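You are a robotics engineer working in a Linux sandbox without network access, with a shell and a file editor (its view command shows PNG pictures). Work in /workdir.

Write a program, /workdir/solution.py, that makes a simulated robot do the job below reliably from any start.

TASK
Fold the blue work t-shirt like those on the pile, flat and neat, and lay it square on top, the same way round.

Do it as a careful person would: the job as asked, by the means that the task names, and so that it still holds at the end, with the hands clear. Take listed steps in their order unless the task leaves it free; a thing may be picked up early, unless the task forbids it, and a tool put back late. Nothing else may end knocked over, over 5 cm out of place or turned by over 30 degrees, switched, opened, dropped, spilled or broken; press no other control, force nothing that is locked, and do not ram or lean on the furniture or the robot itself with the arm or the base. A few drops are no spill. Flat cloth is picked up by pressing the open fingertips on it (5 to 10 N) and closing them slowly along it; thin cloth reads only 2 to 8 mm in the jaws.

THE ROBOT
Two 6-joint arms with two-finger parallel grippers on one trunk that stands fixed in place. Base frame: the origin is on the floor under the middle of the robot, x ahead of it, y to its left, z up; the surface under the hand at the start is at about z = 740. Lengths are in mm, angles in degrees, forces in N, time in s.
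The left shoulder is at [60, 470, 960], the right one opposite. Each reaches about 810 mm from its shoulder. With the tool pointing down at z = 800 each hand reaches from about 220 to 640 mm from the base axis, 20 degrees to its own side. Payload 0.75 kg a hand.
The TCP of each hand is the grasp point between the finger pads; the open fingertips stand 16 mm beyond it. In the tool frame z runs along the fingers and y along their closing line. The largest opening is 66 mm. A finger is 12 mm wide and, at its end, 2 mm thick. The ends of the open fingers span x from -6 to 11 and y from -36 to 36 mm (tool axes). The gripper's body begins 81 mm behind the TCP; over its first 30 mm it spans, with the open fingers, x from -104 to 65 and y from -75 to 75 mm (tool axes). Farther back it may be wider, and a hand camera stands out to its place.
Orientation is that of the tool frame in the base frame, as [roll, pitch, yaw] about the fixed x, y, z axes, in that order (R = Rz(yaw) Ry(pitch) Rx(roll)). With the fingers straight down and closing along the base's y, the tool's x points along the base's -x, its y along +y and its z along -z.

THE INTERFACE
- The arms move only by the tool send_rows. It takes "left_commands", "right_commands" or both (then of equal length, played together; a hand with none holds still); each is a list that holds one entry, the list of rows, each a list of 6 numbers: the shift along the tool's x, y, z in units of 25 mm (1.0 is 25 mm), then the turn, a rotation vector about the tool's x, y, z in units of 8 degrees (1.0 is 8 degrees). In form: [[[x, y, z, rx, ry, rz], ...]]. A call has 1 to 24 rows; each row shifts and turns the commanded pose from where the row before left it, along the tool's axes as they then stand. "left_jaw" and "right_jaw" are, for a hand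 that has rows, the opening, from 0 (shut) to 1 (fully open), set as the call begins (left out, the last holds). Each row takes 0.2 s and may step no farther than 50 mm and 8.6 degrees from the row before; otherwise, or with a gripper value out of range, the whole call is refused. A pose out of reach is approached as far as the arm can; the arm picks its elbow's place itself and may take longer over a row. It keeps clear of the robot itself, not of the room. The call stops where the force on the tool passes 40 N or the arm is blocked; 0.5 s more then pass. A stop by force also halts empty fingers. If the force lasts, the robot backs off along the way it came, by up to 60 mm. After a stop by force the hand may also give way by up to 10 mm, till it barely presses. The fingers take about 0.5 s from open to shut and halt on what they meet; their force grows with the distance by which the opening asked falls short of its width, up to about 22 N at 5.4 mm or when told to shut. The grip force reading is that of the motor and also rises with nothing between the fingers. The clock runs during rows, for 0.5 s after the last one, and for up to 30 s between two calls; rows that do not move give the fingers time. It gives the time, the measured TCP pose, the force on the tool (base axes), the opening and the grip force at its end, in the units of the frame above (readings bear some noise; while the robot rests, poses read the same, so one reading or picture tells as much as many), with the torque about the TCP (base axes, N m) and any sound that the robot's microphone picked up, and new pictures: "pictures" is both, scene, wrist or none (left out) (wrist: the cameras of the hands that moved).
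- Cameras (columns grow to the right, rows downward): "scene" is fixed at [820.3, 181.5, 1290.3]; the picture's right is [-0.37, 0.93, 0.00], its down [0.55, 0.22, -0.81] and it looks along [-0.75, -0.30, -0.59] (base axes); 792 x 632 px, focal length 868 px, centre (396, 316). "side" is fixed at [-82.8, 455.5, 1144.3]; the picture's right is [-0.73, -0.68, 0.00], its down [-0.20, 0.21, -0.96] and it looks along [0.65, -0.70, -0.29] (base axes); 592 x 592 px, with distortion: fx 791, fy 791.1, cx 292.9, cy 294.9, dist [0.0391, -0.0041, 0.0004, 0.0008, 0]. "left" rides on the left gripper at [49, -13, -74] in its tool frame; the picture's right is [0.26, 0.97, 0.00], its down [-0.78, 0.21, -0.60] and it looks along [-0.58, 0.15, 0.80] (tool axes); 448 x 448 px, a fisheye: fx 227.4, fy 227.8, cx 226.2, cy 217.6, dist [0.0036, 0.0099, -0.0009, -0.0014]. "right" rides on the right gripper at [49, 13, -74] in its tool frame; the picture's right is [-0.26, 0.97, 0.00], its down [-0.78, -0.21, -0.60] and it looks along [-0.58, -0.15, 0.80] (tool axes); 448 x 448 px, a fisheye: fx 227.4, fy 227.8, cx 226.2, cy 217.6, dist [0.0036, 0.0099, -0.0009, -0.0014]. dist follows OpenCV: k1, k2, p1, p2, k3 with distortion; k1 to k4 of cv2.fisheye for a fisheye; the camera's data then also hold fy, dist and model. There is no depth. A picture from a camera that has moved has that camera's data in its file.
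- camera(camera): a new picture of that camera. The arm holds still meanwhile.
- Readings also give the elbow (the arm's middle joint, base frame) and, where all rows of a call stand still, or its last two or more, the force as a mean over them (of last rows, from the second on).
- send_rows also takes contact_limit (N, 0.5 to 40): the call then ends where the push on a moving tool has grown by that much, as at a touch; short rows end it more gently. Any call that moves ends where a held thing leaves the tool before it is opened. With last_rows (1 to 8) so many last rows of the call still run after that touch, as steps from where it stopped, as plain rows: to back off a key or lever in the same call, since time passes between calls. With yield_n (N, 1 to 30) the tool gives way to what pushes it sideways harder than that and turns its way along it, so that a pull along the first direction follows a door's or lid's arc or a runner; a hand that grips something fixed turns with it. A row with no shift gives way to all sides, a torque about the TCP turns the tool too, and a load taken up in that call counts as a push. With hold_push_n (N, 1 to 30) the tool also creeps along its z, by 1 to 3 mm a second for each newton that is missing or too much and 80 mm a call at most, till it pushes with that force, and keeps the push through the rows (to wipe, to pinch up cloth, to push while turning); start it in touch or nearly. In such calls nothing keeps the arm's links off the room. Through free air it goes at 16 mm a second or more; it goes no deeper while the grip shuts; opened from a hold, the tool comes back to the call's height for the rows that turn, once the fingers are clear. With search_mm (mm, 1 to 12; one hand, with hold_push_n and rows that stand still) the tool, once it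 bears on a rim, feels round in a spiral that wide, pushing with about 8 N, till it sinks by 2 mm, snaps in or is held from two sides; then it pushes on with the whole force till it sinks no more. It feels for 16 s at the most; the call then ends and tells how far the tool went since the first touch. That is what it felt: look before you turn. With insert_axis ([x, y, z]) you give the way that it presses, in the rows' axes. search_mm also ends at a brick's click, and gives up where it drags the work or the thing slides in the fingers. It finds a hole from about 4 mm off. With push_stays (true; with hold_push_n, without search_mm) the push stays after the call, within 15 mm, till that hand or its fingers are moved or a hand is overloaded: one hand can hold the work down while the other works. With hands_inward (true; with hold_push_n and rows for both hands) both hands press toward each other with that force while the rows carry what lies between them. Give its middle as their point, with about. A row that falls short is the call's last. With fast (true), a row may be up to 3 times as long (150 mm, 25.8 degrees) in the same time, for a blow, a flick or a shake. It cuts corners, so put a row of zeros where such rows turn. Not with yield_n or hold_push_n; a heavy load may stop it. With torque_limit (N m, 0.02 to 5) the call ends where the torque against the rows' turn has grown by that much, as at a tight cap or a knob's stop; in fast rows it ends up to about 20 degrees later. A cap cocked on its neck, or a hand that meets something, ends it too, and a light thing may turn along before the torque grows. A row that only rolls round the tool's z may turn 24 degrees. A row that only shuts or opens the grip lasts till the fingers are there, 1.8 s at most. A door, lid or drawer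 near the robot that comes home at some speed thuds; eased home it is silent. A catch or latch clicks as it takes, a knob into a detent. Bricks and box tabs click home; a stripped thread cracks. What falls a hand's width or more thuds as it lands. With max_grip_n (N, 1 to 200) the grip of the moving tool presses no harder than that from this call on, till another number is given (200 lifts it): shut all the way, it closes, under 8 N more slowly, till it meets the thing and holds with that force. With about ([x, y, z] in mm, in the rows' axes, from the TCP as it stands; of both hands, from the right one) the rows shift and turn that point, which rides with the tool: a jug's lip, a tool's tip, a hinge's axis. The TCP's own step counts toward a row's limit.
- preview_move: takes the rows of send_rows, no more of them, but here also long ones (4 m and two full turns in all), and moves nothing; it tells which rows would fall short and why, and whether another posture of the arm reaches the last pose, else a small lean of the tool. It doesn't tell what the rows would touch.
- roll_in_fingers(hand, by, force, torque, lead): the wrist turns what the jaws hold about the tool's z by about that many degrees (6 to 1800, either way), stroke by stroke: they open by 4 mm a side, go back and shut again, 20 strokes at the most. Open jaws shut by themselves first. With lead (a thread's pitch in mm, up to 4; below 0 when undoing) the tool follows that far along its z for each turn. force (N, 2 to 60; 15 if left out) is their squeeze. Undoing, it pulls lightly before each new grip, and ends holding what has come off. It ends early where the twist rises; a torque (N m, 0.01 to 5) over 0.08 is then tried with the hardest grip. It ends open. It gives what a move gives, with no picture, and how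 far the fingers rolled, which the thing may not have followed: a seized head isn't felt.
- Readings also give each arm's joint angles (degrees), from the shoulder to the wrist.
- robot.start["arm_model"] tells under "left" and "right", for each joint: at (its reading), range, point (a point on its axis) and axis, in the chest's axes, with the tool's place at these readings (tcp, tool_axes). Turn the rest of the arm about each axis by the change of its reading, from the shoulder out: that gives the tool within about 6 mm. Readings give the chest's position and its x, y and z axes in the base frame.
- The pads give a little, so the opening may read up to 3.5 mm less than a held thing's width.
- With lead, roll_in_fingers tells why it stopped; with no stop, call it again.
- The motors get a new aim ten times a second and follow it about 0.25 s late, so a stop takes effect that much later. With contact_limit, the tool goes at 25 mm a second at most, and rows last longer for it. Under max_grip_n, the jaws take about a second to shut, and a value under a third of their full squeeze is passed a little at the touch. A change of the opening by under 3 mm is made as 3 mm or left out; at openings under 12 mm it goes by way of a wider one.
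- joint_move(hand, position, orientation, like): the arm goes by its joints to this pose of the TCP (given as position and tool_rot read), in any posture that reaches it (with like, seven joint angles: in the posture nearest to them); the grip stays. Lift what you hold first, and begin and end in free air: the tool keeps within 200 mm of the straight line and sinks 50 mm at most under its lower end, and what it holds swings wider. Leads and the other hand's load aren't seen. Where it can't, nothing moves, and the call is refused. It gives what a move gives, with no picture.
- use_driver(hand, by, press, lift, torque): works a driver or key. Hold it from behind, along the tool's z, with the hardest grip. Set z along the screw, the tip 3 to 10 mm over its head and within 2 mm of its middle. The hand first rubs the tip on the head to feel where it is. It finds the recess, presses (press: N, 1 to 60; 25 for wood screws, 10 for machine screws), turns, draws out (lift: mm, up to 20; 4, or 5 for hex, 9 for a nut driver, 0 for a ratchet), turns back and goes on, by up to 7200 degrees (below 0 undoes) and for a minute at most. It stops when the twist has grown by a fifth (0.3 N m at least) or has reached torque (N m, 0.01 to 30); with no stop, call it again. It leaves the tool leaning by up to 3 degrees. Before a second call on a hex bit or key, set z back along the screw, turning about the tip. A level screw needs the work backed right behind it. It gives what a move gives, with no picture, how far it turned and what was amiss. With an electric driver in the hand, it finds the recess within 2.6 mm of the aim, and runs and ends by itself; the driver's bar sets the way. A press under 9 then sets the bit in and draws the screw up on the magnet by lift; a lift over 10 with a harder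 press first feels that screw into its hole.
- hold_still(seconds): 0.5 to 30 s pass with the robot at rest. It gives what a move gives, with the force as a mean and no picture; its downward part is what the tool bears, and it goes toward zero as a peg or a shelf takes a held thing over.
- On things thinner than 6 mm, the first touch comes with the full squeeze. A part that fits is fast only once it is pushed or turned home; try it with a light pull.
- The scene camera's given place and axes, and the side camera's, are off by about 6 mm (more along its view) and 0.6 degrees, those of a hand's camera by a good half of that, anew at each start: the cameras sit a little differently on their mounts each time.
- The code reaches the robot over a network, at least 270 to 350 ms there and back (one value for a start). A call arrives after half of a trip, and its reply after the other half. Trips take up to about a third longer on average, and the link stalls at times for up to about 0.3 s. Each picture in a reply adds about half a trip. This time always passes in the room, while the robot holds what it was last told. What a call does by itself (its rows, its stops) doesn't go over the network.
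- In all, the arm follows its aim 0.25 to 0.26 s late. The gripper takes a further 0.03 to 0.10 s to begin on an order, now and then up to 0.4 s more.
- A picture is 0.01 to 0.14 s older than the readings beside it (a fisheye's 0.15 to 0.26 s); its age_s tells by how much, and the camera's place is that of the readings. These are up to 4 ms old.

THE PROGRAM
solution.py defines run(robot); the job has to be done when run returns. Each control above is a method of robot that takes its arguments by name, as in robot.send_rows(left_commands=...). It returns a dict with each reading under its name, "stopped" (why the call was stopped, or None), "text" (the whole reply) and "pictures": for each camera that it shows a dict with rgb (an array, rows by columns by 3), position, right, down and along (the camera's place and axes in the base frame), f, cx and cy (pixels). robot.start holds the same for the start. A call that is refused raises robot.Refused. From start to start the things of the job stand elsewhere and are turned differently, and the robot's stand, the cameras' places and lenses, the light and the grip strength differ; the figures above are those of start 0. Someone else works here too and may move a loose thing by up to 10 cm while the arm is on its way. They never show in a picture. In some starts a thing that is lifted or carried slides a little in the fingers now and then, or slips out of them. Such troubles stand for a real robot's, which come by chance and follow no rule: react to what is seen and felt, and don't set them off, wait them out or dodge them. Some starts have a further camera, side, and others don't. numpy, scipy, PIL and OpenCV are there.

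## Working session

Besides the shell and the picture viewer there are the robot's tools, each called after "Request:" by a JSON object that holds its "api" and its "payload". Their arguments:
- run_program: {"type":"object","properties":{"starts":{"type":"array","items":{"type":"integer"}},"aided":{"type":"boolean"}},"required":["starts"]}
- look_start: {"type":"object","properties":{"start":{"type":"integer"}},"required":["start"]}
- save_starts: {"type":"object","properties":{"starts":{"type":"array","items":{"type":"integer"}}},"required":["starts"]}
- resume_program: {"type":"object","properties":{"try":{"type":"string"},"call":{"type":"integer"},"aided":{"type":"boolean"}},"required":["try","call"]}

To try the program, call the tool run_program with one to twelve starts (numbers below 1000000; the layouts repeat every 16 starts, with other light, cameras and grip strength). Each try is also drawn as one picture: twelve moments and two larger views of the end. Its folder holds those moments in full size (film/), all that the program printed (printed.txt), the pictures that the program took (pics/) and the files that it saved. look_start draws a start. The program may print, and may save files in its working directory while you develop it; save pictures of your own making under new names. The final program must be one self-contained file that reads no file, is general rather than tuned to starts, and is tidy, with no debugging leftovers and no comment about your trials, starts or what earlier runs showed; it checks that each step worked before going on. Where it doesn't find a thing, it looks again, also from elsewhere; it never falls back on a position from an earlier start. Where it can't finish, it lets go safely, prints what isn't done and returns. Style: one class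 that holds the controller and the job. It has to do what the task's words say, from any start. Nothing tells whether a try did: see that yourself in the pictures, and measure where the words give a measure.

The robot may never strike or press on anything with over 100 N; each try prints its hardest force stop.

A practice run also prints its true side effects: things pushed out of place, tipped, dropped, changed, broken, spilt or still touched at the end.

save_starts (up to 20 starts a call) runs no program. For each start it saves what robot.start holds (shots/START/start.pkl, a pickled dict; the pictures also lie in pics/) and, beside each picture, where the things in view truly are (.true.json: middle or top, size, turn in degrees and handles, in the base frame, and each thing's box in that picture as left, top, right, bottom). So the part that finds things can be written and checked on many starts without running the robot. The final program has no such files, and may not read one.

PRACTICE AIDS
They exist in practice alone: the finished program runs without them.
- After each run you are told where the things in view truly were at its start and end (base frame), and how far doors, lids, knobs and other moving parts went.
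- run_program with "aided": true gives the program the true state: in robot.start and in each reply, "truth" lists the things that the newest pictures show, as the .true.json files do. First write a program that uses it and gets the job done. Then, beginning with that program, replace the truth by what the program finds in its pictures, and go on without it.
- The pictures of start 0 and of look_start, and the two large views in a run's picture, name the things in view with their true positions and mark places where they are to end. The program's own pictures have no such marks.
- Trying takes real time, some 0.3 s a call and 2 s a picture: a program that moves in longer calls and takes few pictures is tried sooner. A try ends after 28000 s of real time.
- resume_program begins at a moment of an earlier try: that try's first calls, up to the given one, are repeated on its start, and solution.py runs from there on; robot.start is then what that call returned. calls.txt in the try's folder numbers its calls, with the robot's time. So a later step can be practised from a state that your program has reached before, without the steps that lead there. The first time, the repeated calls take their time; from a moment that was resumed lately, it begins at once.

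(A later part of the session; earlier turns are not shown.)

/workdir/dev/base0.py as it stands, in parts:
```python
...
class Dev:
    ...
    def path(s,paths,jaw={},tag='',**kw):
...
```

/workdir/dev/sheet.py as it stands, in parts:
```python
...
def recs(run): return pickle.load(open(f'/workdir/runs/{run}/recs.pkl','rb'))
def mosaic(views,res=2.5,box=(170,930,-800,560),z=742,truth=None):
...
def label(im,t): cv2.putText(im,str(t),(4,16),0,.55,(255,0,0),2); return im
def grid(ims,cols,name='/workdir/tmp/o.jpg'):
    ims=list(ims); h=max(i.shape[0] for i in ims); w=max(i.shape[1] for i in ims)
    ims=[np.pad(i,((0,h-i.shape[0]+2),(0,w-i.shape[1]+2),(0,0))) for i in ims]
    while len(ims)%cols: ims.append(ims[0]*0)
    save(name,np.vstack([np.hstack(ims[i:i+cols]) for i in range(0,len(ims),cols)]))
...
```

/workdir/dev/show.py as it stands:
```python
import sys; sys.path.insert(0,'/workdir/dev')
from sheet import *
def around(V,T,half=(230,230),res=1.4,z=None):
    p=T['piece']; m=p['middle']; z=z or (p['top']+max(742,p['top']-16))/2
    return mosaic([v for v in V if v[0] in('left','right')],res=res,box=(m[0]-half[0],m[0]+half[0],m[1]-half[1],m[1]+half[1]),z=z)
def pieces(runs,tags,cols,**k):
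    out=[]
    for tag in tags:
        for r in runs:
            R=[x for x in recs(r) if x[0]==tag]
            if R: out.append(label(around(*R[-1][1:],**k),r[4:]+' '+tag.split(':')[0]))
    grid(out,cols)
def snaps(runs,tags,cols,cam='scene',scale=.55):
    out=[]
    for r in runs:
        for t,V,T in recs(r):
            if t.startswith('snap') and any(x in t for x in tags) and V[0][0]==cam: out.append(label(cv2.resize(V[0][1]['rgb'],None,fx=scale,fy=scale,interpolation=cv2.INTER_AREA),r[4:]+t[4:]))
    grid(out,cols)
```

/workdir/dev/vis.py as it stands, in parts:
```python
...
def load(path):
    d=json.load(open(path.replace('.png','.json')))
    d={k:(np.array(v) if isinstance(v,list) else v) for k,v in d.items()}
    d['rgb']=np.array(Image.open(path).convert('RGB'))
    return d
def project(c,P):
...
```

View /workdir/tmp/o.jpg

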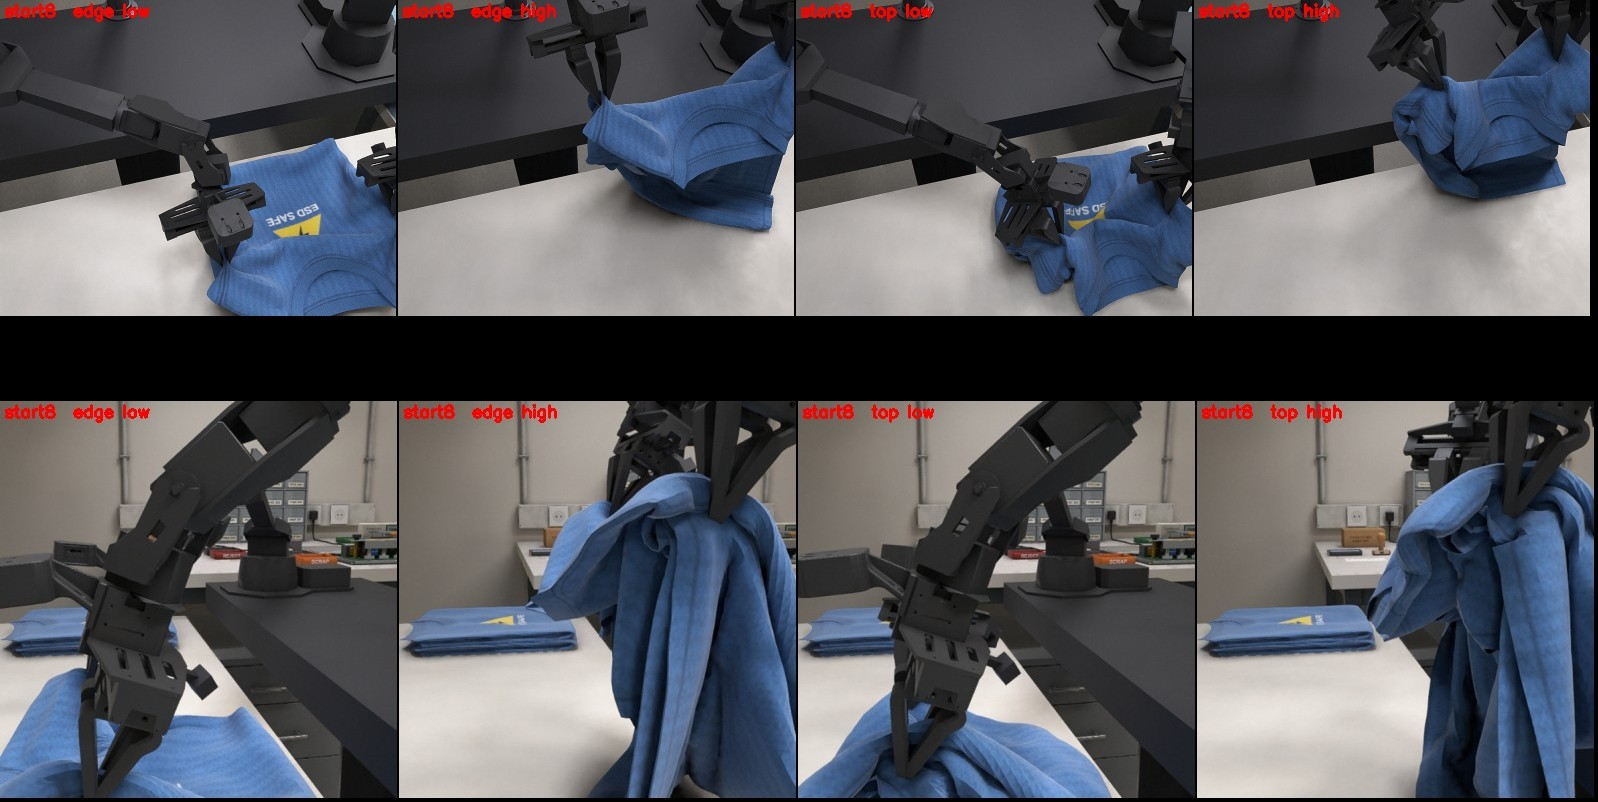

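```bash
cd /workdir; python3 - <<'E'
import sys; sys.path.insert(0,'/workdir/dev')
from show import *
import glob
out=[]
for r in sorted(glob.glob('runs/008_*'))+sorted(glob.glob('runs/009_*'))+sorted(glob.glob('runs/012_*')):
    try: R=recs(r[5:])
    except Exception as e: continue
    t,V,T=R[0]
    L=[c for n,c in V if n=='left']
    try: oy=json.load(open(f"shots/{r.split('start')[1]}/pics/000_right.true.json"))['things'][0]['centre'][1]
    except: continue
    c=max(L,key=lambda c:c['position'][1])
    def col(x,y):
        u,v,ok=project(c,np.array([[x,y,742.]])); u,v=int(u[0]),int(v[0]); return np.median(c['rgb'][v-4:v+5,u-4:u+5].reshape(-1,3),0)
    a,m,tb=col(540,oy+200),col(520,oy+560),col(560,oy+410)
    f=lambda p:((p[2]-p[0])/(p.sum()+30),(p[2]-p[1])/(p.sum()+30))
    print(r[5:].ljust(12),a,m,tb,np.round(f(a)+f(m)+f(tb),3))
    if '012' in r or '009' in r: out.append(label(mosaic([('left',c)],res=3,box=(170,930,oy+200,oy+1000)),r[5:]))
grid(out,5)
E
```

```text
008_start0   [ 77. 109. 147.] [nan nan nan] [200. 184. 163.] [ 0.193  0.105    nan    nan -0.064 -0.036]
008_start1   [ 68. 101. 139.] [0. 0. 0.] [228. 223. 200.] [ 0.21   0.112  0.     0.    -0.041 -0.034]
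008_start12  [ 91. 132. 178.] [1. 1. 0.] [182. 177. 164.] [ 0.202  0.107 -0.031 -0.031 -0.033 -0.024]
008_start13  [101. 141. 188.] [nan nan nan] [nan nan nan] [0.189 0.102   nan   nan   nan   nan]
008_start14  [ 90. 127. 175.] [nan nan nan] [255. 255. 240.] [ 0.201  0.114    nan    nan -0.019 -0.019]
008_start2   [ 75. 103. 137.] [0. 0. 0.] [204. 187. 164.] [ 0.18   0.099  0.     0.    -0.068 -0.039]
008_start3   [36. 36. 37.] [nan nan nan] [228. 216. 195.] [ 0.007  0.007    nan    nan -0.049 -0.031]
008_start4   [ 97. 137. 191.] [0.  1.  0.5] [255. 255. 244.] [ 0.207  0.119  0.016 -0.016 -0.014 -0.014]
008_start5   [ 82. 111. 147.] [127. 140. 143.] [233. 212. 187.] [ 0.176  0.097  0.036  0.007 -0.069 -0.038]
008_start7   [ 77. 100. 131.] [0. 0. 0.] [255. 244. 210.] [ 0.16   0.092  0.     0.    -0.061 -0.046]
008_start8   [ 84. 118. 170.] [nan nan nan] [210. 195. 182.] [ 0.214  0.129    nan    nan -0.045 -0.021]
008_start9   [ 59.  81. 111.] [1. 1. 1.] [240. 230. 217.] [ 0.185  0.107  0.     0.    -0.032 -0.018]
009_start10  [112. 161. 217.] [149. 176. 188.] [255. 255. 247.] [ 0.202  0.108  0.072  0.022 -0.01  -0.01 ]
009_start12  [ 89. 127. 171.] [144. 165. 173.] [239. 232. 215.] [ 0.197  0.106  0.057  0.016 -0.034 -0.024]
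009_start13  [128. 172. 221.] [159. 180. 185.] [255. 255. 239.] [ 0.169  0.089  0.047  0.009 -0.021 -0.021]
009_start5   [ 99. 125. 158.] [137. 150. 152.] [223. 202. 177.] [ 0.143  0.08   0.032  0.004 -0.073 -0.04 ]
012_start12  [ 89. 127. 171.] [144. 164. 172.] [239. 232. 214.] [ 0.197  0.106  0.055  0.016 -0.035 -0.025]
012_start13  [126. 171. 220.] [159. 180. 184.] [255. 255. 239.] [ 0.172  0.09   0.045  0.007 -0.021 -0.021]
012_start4   [ 91. 127. 172.] [146. 167. 177.] [241. 235. 220.] [ 0.193  0.107  0.06   0.019 -0.029 -0.021]
012_start5   [ 97. 122. 158.] [136. 150. 152.] [223. 201. 176.] [ 0.15   0.088  0.034  0.004 -0.075 -0.04 ]
012_start7   [105. 135. 170.] [153. 163. 161.] [254. 232. 199.] [ 0.148  0.08   0.016 -0.004 -0.077 -0.046]
012_start8   [ 69.  98. 141.] [120. 138. 150.] [207. 192. 180.] [ 0.213  0.127  0.068  0.027 -0.044 -0.02 ]
numpy/_core/fromnumeric.py:3860: RuntimeWarning: Mean of empty slice.
  return _methods._mean(a, axis=axis, dtype=dtype,
numpy/_core/_methods.py:136: RuntimeWarning: invalid value encountered in divide
  ret = um.true_divide(
```

View /workdir/tmp/o.jpg

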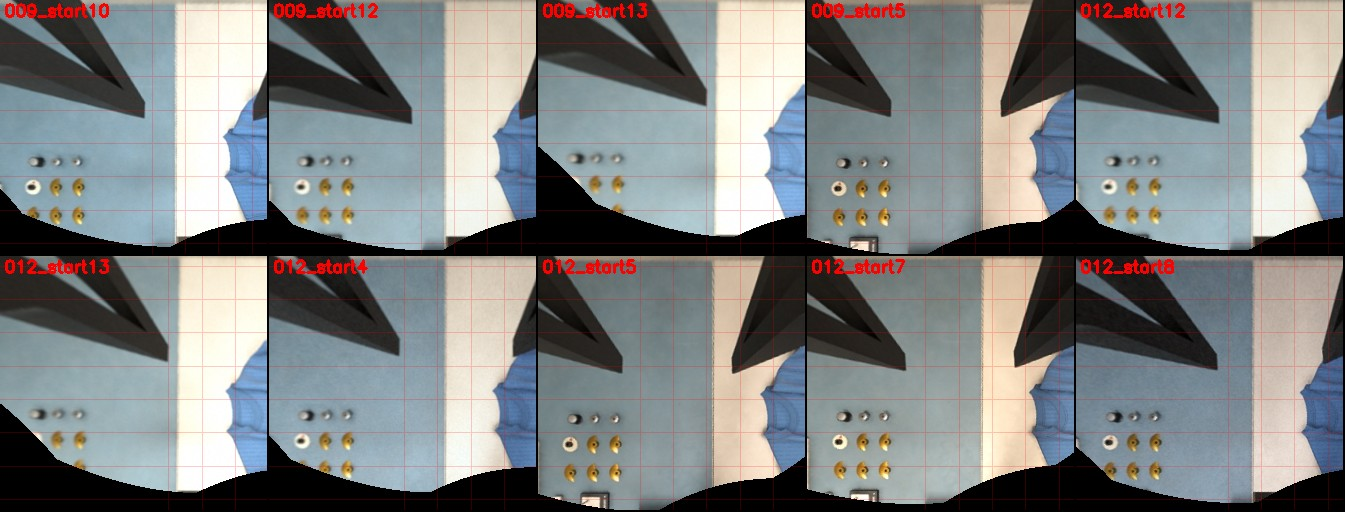

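```bash
cd /workdir; ls; ls dev runs; wc -l dev/*.py; cat dev/core.py
```

```text
__pycache__
dev
pics
runs
shots
solution.py
start0
tmp
dev:
base0.py
build.sh
calib.py
calib2.py
core.py
devx.py
e1.py
e2.py
e3.py
e3b.py
e4.py
e5.py
e6.py
e7.py
e8.py
fake.py
job.py
mk.sh
off.py
see.py
sheet.py
show.py
t1.py
vis.py

runs:
002_start1
003_start4
004_start13
004_start4
004_start5
004_start7
005_start0
005_start1
005_start10
005_start11
005_start2
005_start3
005_start4
005_start5
005_start6
005_start7
005_start8
005_start9
006_start1
007_start0
007_start12
007_start13
007_start3
007_start4
007_start5
007_start7
007_start9
008_start0
008_start1
008_start12
008_start13
008_start14
008_start2
008_start3
008_start4
008_start5
008_start7
008_start8
008_start9
009_start10
009_start12
009_start13
009_start5
010_start13
011_start12
011_start13
011_start4
011_start8
012_start12
012_start13
012_start4
012_start5
012_start7
012_start8
013_start8
   70 dev/base0.py
  133 dev/calib.py
   24 dev/calib2.py
  387 dev/core.py
   61 dev/devx.py
   16 dev/e1.py
   15 dev/e2.py
   17 dev/e3.py
   10 dev/e3b.py
   25 dev/e4.py
   55 dev/e5.py
   17 dev/e6.py
    6 dev/e7.py
   19 dev/e8.py
   57 dev/fake.py
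  275 dev/job.py
   13 dev/off.py
  103 dev/see.py
   36 dev/sheet.py
   18 dev/show.py
   12 dev/t1.py
   39 dev/vis.py
 1408 total
from types import SimpleNamespace

import cv2
import numpy as np
from scipy import ndimage
from scipy.spatial import cKDTree
from scipy.spatial.transform import Rotation, Slerp

HANDS = ("left", "right")
SIDE = {"left": 1.0, "right": -1.0}
UP = np.array([0.0, 0.0, 1.0])
TABLE = 740.0
CLOTH = TABLE + 2.0
TIP = np.array([2.5, 0.0, 16.0])
UPPER_ARM, FOREARM, HAND = 305.9, 300.0, 199.7
REACH = 586.0
GRIP = 25.0
FRONT = 262.0
PARK = 205.0
CELL = 2.5
GRID = np.stack(np.meshgrid(np.arange(170, 930, CELL), np.arange(-900, 640, CELL), indexing="ij"), -1)


def unit(v):
    v = np.asarray(v, float)
    return v / (np.linalg.norm(v, axis=-1, keepdims=True) + 1e-12)


def turn(axis, degrees):
    return Rotation.from_rotvec(np.asarray(axis, float) * np.radians(degrees)).as_matrix()


def bearing(v):
    return float(np.degrees(np.arctan2(v[1], v[0])))


def heading(degrees):
    return np.array([np.cos(np.radians(degrees)), np.sin(np.radians(degrees))])


def lifted(xy, z):
    return np.array([xy[0], xy[1], z], float)


def tool_axes(yaw=0.0, lean=0.0, toward=0.0):
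    """Fingers down, turned by yaw, then leant so that they point toward the given bearing."""
    return turn(lifted(heading(toward - 90), 0), lean) @ turn(UP, yaw) @ np.diag([-1.0, 1.0, -1.0])


class Unfinished(Exception):
    """A step of the job can't be done."""


class ShirtFolder:
    def __init__(self, robot):
        self.robot = robot
        self.reading = robot.start
        self.shoulder = {h: np.array([60.0, 470.0 * SIDE[h], 960.0]) for h in HANDS}
        self.joint_error = {h: np.zeros(6) for h in HANDS}
        self.mount_error = {c: np.zeros(6) for c in (*HANDS, "scene", "side")}
        self.aim = {h: self.read_pose(h) for h in HANDS}
        self.goal = {h: self.tip_pose(h) for h in HANDS}
        self.level = {h: 0.0 for h in HANDS}
        self.pile = self.halves = None

    # ---- kinematics

    def read_pose(self, hand):
        axes = Rotation.from_euler("xyz", self.reading[hand + "_tool_rot"], degrees=True).as_matrix()
        return np.array(self.reading[hand + "_position"], float), axes

    def joint_lines(self, hand, tcp, axes):
        """Direction of, and a point on, each joint's axis for this tool pose (elbow up)."""
        shoulder = self.shoulder[hand]
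        wrist = tcp - HAND * axes[:, 2]
        span = min(np.linalg.norm(wrist - shoulder), UPPER_ARM + FOREARM - 0.1)
        out = unit(wrist - shoulder)
        across = unit(np.cross(UP, out))
        along = (span ** 2 + UPPER_ARM ** 2 - FOREARM ** 2) / (2 * span)
        elbow = shoulder + along * out + np.sqrt(UPPER_ARM ** 2 - along ** 2) * np.cross(out, across)
        forearm = unit(wrist - elbow)
        return [(UP, shoulder), (across, shoulder), (across, elbow), (forearm, wrist),
                (unit(np.cross(forearm, axes[:, 2])), wrist), (axes[:, 2], wrist)]

    @staticmethod
    def displaced(lines, errors, position, axes):
        for (axis, point), error in zip(lines[::-1], errors[::-1]):
            rotation = turn(axis, error)
            position, axes = point + rotation @ (position - point), rotation @ axes
        return position, axes

    def true_tip(self, hand, tcp, axes):
        return self.displaced(self.joint_lines(hand, tcp, axes), self.joint_error[hand], tcp + axes @ TIP, axes)

    def tip_pose(self, hand):
        return self.true_tip(hand, *self.read_pose(hand))

    def motor_pose(self, hand, tip, axes):
        """The pose to command so that the fingertips truly come to this one."""
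        tcp, rot = tip - axes @ TIP, axes
        for _ in range(3):
            rot = axes @ self.true_tip(hand, tcp, rot)[1].T @ rot
            tcp = tcp + tip - self.true_tip(hand, tcp, rot)[0]
        return tcp, rot

    def limits(self, hand, tcp, axes):
        """By how much a commanded pose overstretches the arm, and by how much it leaves the wrist too straight."""
        lines = self.joint_lines(hand, tcp, axes)
        across, elbow, forearm, wrist = lines[1][0], lines[2][1], *lines[3]
        rise = np.degrees(np.arcsin((elbow[2] - self.shoulder[hand][2]) / UPPER_ARM))
        bend = np.degrees(np.arctan2(np.cross(forearm, axes[:, 2]) @ across, forearm @ axes[:, 2]))
        stretch = np.linalg.norm(wrist - self.shoulder[hand]) - REACH
        return max(stretch, 3 * (11.5 - rise), 2 * (bend - 118)), 12 - bend

    def reachable(self, hand, tip, axes):
        return max(self.limits(hand, *self.motor_pose(hand, tip, axes))) <= 0

    def within_reach(self, hand, tip, axes):
        """The command for this pose, with the tool leant, and at last drawn in, as far as the arm needs."""
        out = unit((tip - self.shoulder[hand]) * [1, 1, 0])
        outward, inward = turn(np.cross(out, UP), 0.5), turn(np.cross(out, UP), -0.5)
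        for _ in range(3):
            tcp, rot = self.motor_pose(hand, tip, axes)
            point = tcp + rot @ TIP
            for tries in range(400):
                stretch, straight = self.limits(hand, point - rot @ TIP, rot)
                if stretch <= 0 and straight <= 0:
                    break
                if stretch > 0 and straight > -1:
                    point = point - 2 * unit(point - self.shoulder[hand])
                else:
                    rot = (outward if stretch > 0 else inward) @ rot
            if tries < 3:
                break
            axes = self.true_tip(hand, point - rot @ TIP, rot)[1]
        return point - rot @ TIP, rot

    def attains(self, hand, tip, axes):
        place, leant = self.true_tip(hand, *self.within_reach(hand, tip, axes))
        return np.linalg.norm(place - tip) < 6 and -leant[2, 2] > np.cos(np.radians(76))

    def pinch_pose(self, hand, xy, closing, height, least_lean):
        """Fingertips level on this point, closing as nearly along the given bearing as the arm's reach allows."""
        radial = bearing(lifted(xy, 0) - self.shoulder[hand])
        yaw = radial + (closing - radial) % 180 - 90
        tip = lifted(xy, height - 14)
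        for share in np.linspace(0, 1, 9):
            toward = yaw + share * (radial - yaw)
            for lean in (*np.arange(least_lean, 27 + 20 * share, 2.0), *np.arange(least_lean - 2, -1, -2.0)):
                axes = tool_axes(toward, lean, toward)
                if self.reachable(hand, tip, axes) and self.reachable(hand, tip + 50 * UP, axes):
                    return lifted(xy, height), axes
        return None

    # ---- motion

    def follow(self, paths, jaw=None, hold=0, pictures=None, **options):
        """Plays true fingertip poses, one list a hand and all equally long, a row each."""
        aims = {h: [self.aim[h]] + [self.within_reach(h, *pose) for pose in path] for h, path in paths.items()}
        steps = {h: [self.aim[h]] for h in paths}
        for i in range(len(next(iter(paths.values())))):
            count = max(self.rows_needed(a[i], a[i + 1], 49.0) for a in aims.values())
            for hand, a in aims.items():
                steps[hand] += self.between(a[i], a[i + 1], count)
        rows = {hand: self.rows(poses) + [[0.0] * 6] * hold for hand, poses in steps.items()}
        for hand, poses in steps.items():
            self.aim[hand], self.goal[hand] = poses[-1], paths[hand][-1]
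        total = len(next(iter(rows.values())))
        for first in range(0, total, 24):
            call = dict(options)
            for hand in paths:
                call[hand + "_commands"] = [rows[hand][first:first + 24]]
                if jaw is not None:
                    call[hand + "_jaw"] = jaw
            if pictures and first + 24 >= total:
                call["pictures"] = pictures
            self.reading = self.robot.send_rows(**call)
            if self.reading["stopped"] or "out of reach" in self.reading["text"]:
                for hand in paths:
                    self.aim[hand], self.goal[hand] = self.read_pose(hand), self.tip_pose(hand)
                return False
        return True

    def is_clear(self, *legs):
        """Whether the arms can go through these poses without meeting each other or the trunk."""
        call = {hand + "_commands": [self.rows([self.aim[hand]] + [self.within_reach(hand, *leg[hand]) for leg in legs])]
                for hand in legs[0]}
        return "fall short" not in self.robot.preview_move(**call)["text"]

    @staticmethod
    def rows(poses):
        return [np.r_[r.T @ (q - p) / 25, Rotation.from_matrix(r.T @ s).as_rotvec(degrees=True) / 8].round(5).tolist()
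                for (p, r), (q, s) in zip(poses, poses[1:])]

    @staticmethod
    def rows_needed(a, b, step, spin=8.4):
        angle = np.degrees(Rotation.from_matrix(a[1].T @ b[1]).magnitude())
        return max(1, int(np.ceil(max(np.linalg.norm(b[0] - a[0]) / step, angle / spin))))

    @staticmethod
    def between(a, b, count):
        shares = np.arange(1, count + 1) / count
        axes = Slerp([0, 1], Rotation.from_matrix([a[1], b[1]]))(shares).as_matrix()
        return [(a[0] + (b[0] - a[0]) * s, r) for s, r in zip(shares, axes)]

    def move(self, *legs, step=42.0, **options):
        """Goes straight through the given poses; each leg is a dict from hand to pose."""
        paths = {hand: [] for hand in legs[0]}
        at = {hand: self.goal[hand] for hand in paths}
        for leg in legs:
            count = max(self.rows_needed(at[h], leg[h], step, 7.8) for h in paths)
            for hand in paths:
                paths[hand] += self.between(at[hand], leg[hand], count)
            at = leg
        return self.follow(paths, **options)

    def shifted(self, hands, shift):
        return {h: (self.goal[h][0] + shift, self.goal[h][1]) for h in hands}

    # ---- pictures

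    @staticmethod
    def rays(picture, pixels):
        a = (pixels[:, 0] - picture["cx"]) / picture["f"]
        b = (pixels[:, 1] - picture["cy"]) / picture.get("fy", picture["f"])
        k = picture.get("dist")
        if picture.get("model") == "fisheye":
            radius = np.hypot(a, b) + 1e-9
            angle = radius
            for _ in range(5):
                angle = radius / np.polyval([k[3], k[2], k[1], k[0], 1], angle ** 2)
            return np.stack([np.sin(angle) * a / radius, np.sin(angle) * b / radius, np.cos(angle)], 1)
        if k is not None and len(a):
            a, b = cv2.undistortPoints(np.stack([a, b], 1)[:, None], np.eye(3), np.array(k, float))[:, 0].T
        return unit(np.stack([a, b, np.ones_like(a)], 1))

    def views(self):
        """The pictures of the last reply, each with what is needed to place its camera."""
        found = []
        for name, picture in self.reading["pictures"].items():
            view = dict(name=name, picture=picture, play=np.zeros(6), origin=np.array(picture["position"], float),
                        axes=np.array([picture["right"], picture["down"], picture["along"]], float).T)
            view["colours"] = self.colours(picture)
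            if name in HANDS:
                view["lines"] = self.joint_lines(name, *self.read_pose(name))
            if view["colours"]:
                found.append(view)
        return found

    def camera_pose(self, view):
        error = self.mount_error[view["name"]]
        origin, axes = view["origin"] + view["axes"] @ error[:3], view["axes"] @ turn(error[3:], 1.0)
        if "lines" in view:
            return self.displaced(view["lines"], self.joint_error[view["name"]] + view["play"], origin, axes)
        return origin, axes

    def on_plane(self, view, rays, height=CLOTH):
        origin, axes = self.camera_pose(view)
        d = rays @ axes.T
        return origin[:2] + d[:, :2] * ((height - origin[2]) / np.minimum(d[:, 2], -1e-3))[:, None]

    def pixels(self, view, points):
        """Where points of the room lie in a hand camera's picture."""
        picture = view["picture"]
        origin, axes = self.camera_pose(view)
        x, y, z = np.moveaxis((points - origin) @ axes, -1, 0)
        radius = np.hypot(x, y) + 1e-9
        angle = np.arctan2(radius, z)
        scale = angle * np.polyval([*picture["dist"][::-1], 1], angle ** 2) / radius
        return picture["cx"] + picture["f"] * scale * x, picture["cy"] + picture["fy"] * scale * y

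    @staticmethod
    def colours(picture):
        """How much each pixel is cloth rather than table, and print rather than cloth; None if no cloth shows."""
        image = cv2.GaussianBlur(picture["rgb"].astype("f4"), (0, 0), 0.8)
        red, green, blue = image.transpose(2, 0, 1)
        total = red + green + blue + 30
        inside = np.zeros(red.shape, bool)
        inside[3:-3, 3:-3] = True
        if picture.get("model") == "fisheye":
            v, u = np.indices(red.shape)
            inside &= np.hypot(u - picture["cx"], v - picture["cy"]) < 238
        blueness, yellowness = blue - red, (red + green) / 2 - blue
        sure = (blueness / total > 0.12) & (blue > 70) & inside
        if sure.sum() < 200:
            return None
        cloth = np.median(image[sure], 0)
        light = (blueness / total < 0.03) & (green > 1.15 * cloth[1]) & inside
        if light.sum() < 200:
            return None
        table = np.median(image[light], 0)
        shirt = (blueness / total > 0.09) & (blue > 0.4 * cloth[2])
        tint = (green - blue) / total
        yellow = (tint > np.median(tint[light]) + 0.035) & (red > 110)
        labels = ndimage.label(yellow)[0]
        surrounded = ndimage.grey_closing(shirt, size=(61, 1)) | ndimage.grey_closing(shirt, size=(1, 61))
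        yellow &= (np.bincount(labels.ravel(), surrounded.ravel()) > 0.6 * np.bincount(labels.ravel()))[labels]
        low = (cloth[0] + cloth[1]) / 2 - cloth[2]
        high = np.median(yellowness[yellow & inside]) if (yellow & inside).sum() > 30 else np.inf
        return SimpleNamespace(
            cloth=(blueness - table[2] + table[0]) / (cloth[2] - cloth[0] - table[2] + table[0]),
            print=(yellowness - low) / (high - low) * ndimage.binary_dilation(yellow, iterations=2),
            blue=shirt, table=(green > 0.72 * table[1]) & (blueness / total < 0.04) & ~yellow,
            dark=(blue < 0.6 * cloth[2]) & (red < 0.45 * table[0]) & (blueness / total < 0.09), inside=inside)

    @staticmethod
    def edges(colours):
        """Sub-pixel points on the cloth's outline (kind 0) and the print's (kind 1), with outward normals."""

        def at(field, points):
            return ndimage.map_coordinates(field.astype("f4"), points.T[::-1], order=1, mode="nearest")

        found = [(np.zeros(0), np.zeros((0, 2)), np.zeros((0, 2)))]
        for kind, field in enumerate((colours.cloth, colours.print)):
            contours = cv2.findContours((field > 0.5).astype("u1"), cv2.RETR_EXTERNAL, cv2.CHAIN_APPROX_NONE)[0]
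            contours = [c[:, 0] for c in contours if len(c) > 40]
            if not contours:
                continue
            points = np.vstack(contours)[::3].astype(float)
            dv, du = np.gradient(cv2.GaussianBlur(field, (0, 0), 1.5))
            normals = -unit(np.stack([at(du, points), at(dv, points)], 1))
            profile = np.stack([at(field, points + normals * s) for s in np.arange(-4, 4.1, 0.5)], 1)
            high, low = profile[:, :2].mean(1, keepdims=True), profile[:, -2:].mean(1, keepdims=True)
            points += normals * (np.clip((profile - low) / (high - low + 1e-6), 0, 1).sum(1, keepdims=True) / 2 - 4.25)
            outer, inner = points + 4 * normals, points - 4 * normals
            good = at(colours.inside, outer) * at(colours.inside, inner) > 0.99
            good &= (at(colours.blue, outer) if kind else at(colours.table, outer) * at(colours.blue, inner)) > 0.9
            found.append((np.full(good.sum(), kind), points[good], normals[good]))
        return tuple(np.concatenate(part) for part in zip(*found))

    def calibrate(self, views, wanted):
        """Fits the joints' zero errors and the cameras' mounts so that all views show the shirt in one place."""
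        used = []
        for view in views:
            kind, pixels, normals = self.edges(view["colours"])
            rays = self.rays(view["picture"], pixels)
            xy = self.on_plane(view, rays)
            keep = (rays @ view["axes"][2] < -0.35) & wanted(xy)
            if keep.sum() > 15:
                pixels, normals = pixels[keep], normals[keep]
                steps = (0, normals[:, ::-1] * [1, -1], normals)
                used.append((view, kind[keep], [self.rays(view["picture"], pixels + s) for s in steps]))
        unknowns = [(self.joint_error[h], i, s) for h in HANDS for i, s in enumerate((0.8, 0.6, 0.7, 3, 3, 3))]
        for name, error in self.mount_error.items():
            spread = (2, 2, 2, 0.25, 0.25, 0.25) if name in HANDS else (3.5, 3.5, 6, 0.35, 0.35, 0.35)
            unknowns += [(error, i, s) for i, s in enumerate(spread)]
        unknowns += [(v["play"], i, 0.25) for v, _, _ in used if "lines" in v for i in (3, 4, 5)]
        firmness = np.array([s for _, _, s in unknowns], float) ** -2
        for gate in (60, 45, 30, 20, 12, 8, 6, 5):
            seen = []
            for view, kind, (rays, along, outward) in used:
                xy = self.on_plane(view, rays)
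                normals = unit(self.on_plane(view, along) - xy)[:, ::-1] * [1, -1]
                pixel = np.sum(normals * (self.on_plane(view, outward) - xy), 1)
                normals *= np.sign(pixel)[:, None]
                slope = np.zeros((len(xy), 2, len(unknowns)))
                own = (self.joint_error.get(view["name"]), self.mount_error[view["name"]], view["play"])
                for k, (array, i, _) in enumerate(unknowns):
                    if any(array is a for a in own):
                        array[i] += 1e-3
                        slope[:, :, k] = (self.on_plane(view, rays) - xy) / 1e-3
                        array[i] -= 1e-3
                keys = np.c_[xy, normals * gate * 1.2, kind * 1000]
                seen.append((xy, normals, 0.5 + 0.3 * pixel ** 2, slope, keys, cKDTree(keys)))
            matrix, push = np.diag(firmness), -firmness * [a[i] for a, i, _ in unknowns]
            gaps = []
            for first in seen:
                for second in seen:
                    if first is second:
                        continue
                    distance, j = second[5].query(first[4], distance_upper_bound=gate + 3)
                    i = np.flatnonzero(np.isfinite(distance))
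                    j = j[i]
                    gap = np.sum((first[0][i] - second[0][j]) * second[1][j], 1)
                    rows = np.einsum("na,nak->nk", second[1][j], first[3][i] - second[3][j])
                    noise = first[2][i] + second[2][j]
                    weight = 1 / (noise * (1 + gap ** 2 / (noise + (gate / 4) ** 2)) * 3 * len(seen))
                    matrix += (rows.T * weight) @ rows
                    push -= (rows.T * weight) @ gap
                    gaps.append(gap)
            for (array, i, _), change in zip(unknowns, np.linalg.solve(matrix, push)):
                array[i] += change
        self.goal = {h: self.true_tip(h, *self.aim[h]) for h in HANDS}
        gaps = np.concatenate(gaps)
        return len(gaps), np.median(np.abs(gaps))
```

```bash
cd /workdir; cat dev/see.py
```

```text
    # ---- finding the shirts

    def prints_in(self, view):
        """The ray through the middle of each whole chest print in a picture."""
        colours = view["colours"]
        labels = ndimage.label(ndimage.binary_fill_holes(ndimage.binary_closing(colours.print > 0.5)))[0]
        found = []
        for label in np.flatnonzero(np.bincount(labels.ravel())[1:] > 40) + 1:
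            blob = labels == label
            ring = ndimage.binary_dilation(blob, iterations=4) & ~ndimage.binary_dilation(blob)
            rays = self.rays(view["picture"], np.argwhere(blob)[:, ::-1].astype(float))
            hull = cv2.moments(cv2.convexHull(self.on_plane(view, rays).astype("f4")))
            if colours.inside[ring].all() and colours.dark[ring].mean() < 0.02 and 1500 < hull["m00"] < 7500:
                middle = lifted(np.array([hull["m10"], hull["m01"]]) / hull["m00"], CLOTH)
                found.append(unit(middle - self.camera_pose(view)[0]))
        return found

    def prints(self, views, height, doubt):
        """The places of the chest prints, whose height is known to within the given doubt."""
        groups = []
        for view in (v for v in views if v["name"] in HANDS):
            origin = self.camera_pose(view)[0]
            for ray in (r for r in self.prints_in(view) if r[2] < -0.5):
                spot = origin + ray * (height - origin[2]) / ray[2]
                group = next((g for g in groups if np.linalg.norm(g[0][2] - spot) < 150), None)
                if group is None:
                    groups.append(group := [])
                group.append((origin, ray, spot))
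        places = []
        for group in groups:
            matrix, push = np.outer(UP, UP) * (2 / doubt) ** 2, height * UP * (2 / doubt) ** 2
            for origin, ray, _ in group:
                across = (np.eye(3) - np.outer(ray, ray)) * ray[2] ** 2
                matrix, push = matrix + across, push + across @ origin
            places.append(np.linalg.solve(matrix, push))
        return places

    def top_view(self, views, height):
        """The cloth and the prints on a grid at this height, each cell from the steepest clear views."""
        points = np.dstack([GRID, np.full(GRID.shape[:2], height)])
        total = np.zeros(points.shape)
        for view in (v for v in views if v["name"] in HANDS):
            colours = view["colours"]
            hidden = ndimage.binary_dilation(ndimage.binary_opening(colours.dark, iterations=2), iterations=3)
            layers = np.dstack([colours.cloth * ~hidden, colours.print, colours.inside * np.where(hidden, 0.01, 1)])
            u, v = self.pixels(view, points)
            layers = cv2.remap(layers.astype("f4"), u.astype("f4"), v.astype("f4"), cv2.INTER_LINEAR)
            weight = layers[..., 2] ** 4 * unit(self.camera_pose(view)[0] - points)[..., 2] ** 14
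            total += np.dstack([layers[..., 0], layers[..., 1], np.ones_like(weight)]) * weight[..., None]
        return total[..., 0] / (total[..., 2] + 1e-60) > 0.5, total[..., 1] / (total[..., 2] + 1e-60) > 0.5

    def piece_at(self, views, place, radius, without=None):
        """The garment that bears the print at this place: its axes, and its outline measured from the print."""
        cloth, yellow = self.top_view(views, (place[2] + max(CLOTH, place[2] - 16)) / 2)
        distance = np.linalg.norm(GRID - place[:2], axis=-1)
        yellow = ndimage.binary_fill_holes(yellow & (distance < 90))
        cloth = ndimage.binary_fill_holes(cloth | (distance < 90)) & (distance < radius)
        if without is not None:
            cloth &= ~self.covers(without, GRID, 8)
        labels = ndimage.label(ndimage.binary_opening(cloth, iterations=3))[0]
        mask = (labels == labels.flat[np.argmin(distance)]) & cloth
        if yellow.sum() < 100 or mask.sum() * CELL ** 2 < 50000:
            return None
        rim = GRID[mask & ~ndimage.binary_erosion(mask)]

        def straightness(angle):
            spread = [rim @ heading(angle + quarter) for quarter in (0, 90)]
            counts = [np.bincount(((s - s.min()) * 2).astype(int)).astype(float) for s in spread]
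            return sum(np.sum(ndimage.gaussian_filter1d(c, 5, mode="constant") ** 2) for c in counts)

        angle = max(np.arange(0, 90, 2.0), key=straightness)
        angle = max(angle + np.arange(-2, 2.1, 0.2), key=straightness)
        chest = place[:2] - GRID[mask].mean(0)
        triangle = GRID[yellow] @ [1, 1j]
        points_to = np.angle(np.sum((triangle - triangle.mean()) ** 3))
        angle = max(angle + np.arange(-180, 180, 90), key=lambda a: (
            chest @ heading(a) if np.linalg.norm(chest) > 80 else np.cos(points_to - 3 * np.radians(a))))
        piece = SimpleNamespace(mark=place[:2], top=place[2], angle=angle, up=heading(angle), right=heading(angle - 90))
        piece.cells = (GRID[mask] - piece.mark) @ np.array([piece.up, piece.right]).T
        piece.low, piece.high = self.extent(piece, 0, -100, 100)[0], np.percentile(piece.cells[:, 0], 99.97) + 2
        piece.sides = self.extent(piece, 1, piece.low + 30, piece.high - 70)
        piece.length, piece.width = piece.high - piece.low, np.ptp(piece.sides)
        piece.middle = self.spot(piece, (piece.low + piece.high) / 2, piece.sides.mean())
        return piece

    @staticmethod
    def extent(piece, axis, low, high):
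        """The outline's usual least and greatest value on one axis (0 up, 1 right), within a band on the other."""
        band = np.floor((piece.cells[:, 1 - axis] - low) / (2 * CELL)).astype(int)
        rows = [piece.cells[band == i, axis] for i in range(int((high - low) / (2 * CELL)))]
        ends = [(row.min() - CELL / 2, row.max() + CELL / 2) for row in rows if len(row)]
        return np.median(ends, 0) if ends else np.zeros(2)

    @staticmethod
    def spot(piece, up, right):
        return piece.mark + up * piece.up + right * piece.right

    @staticmethod
    def covers(piece, points, margin):
        offset = points - piece.middle
        return ((np.abs(offset @ piece.up) < piece.length / 2 + margin)
                & (np.abs(offset @ piece.right) < piece.width / 2 + margin))
```

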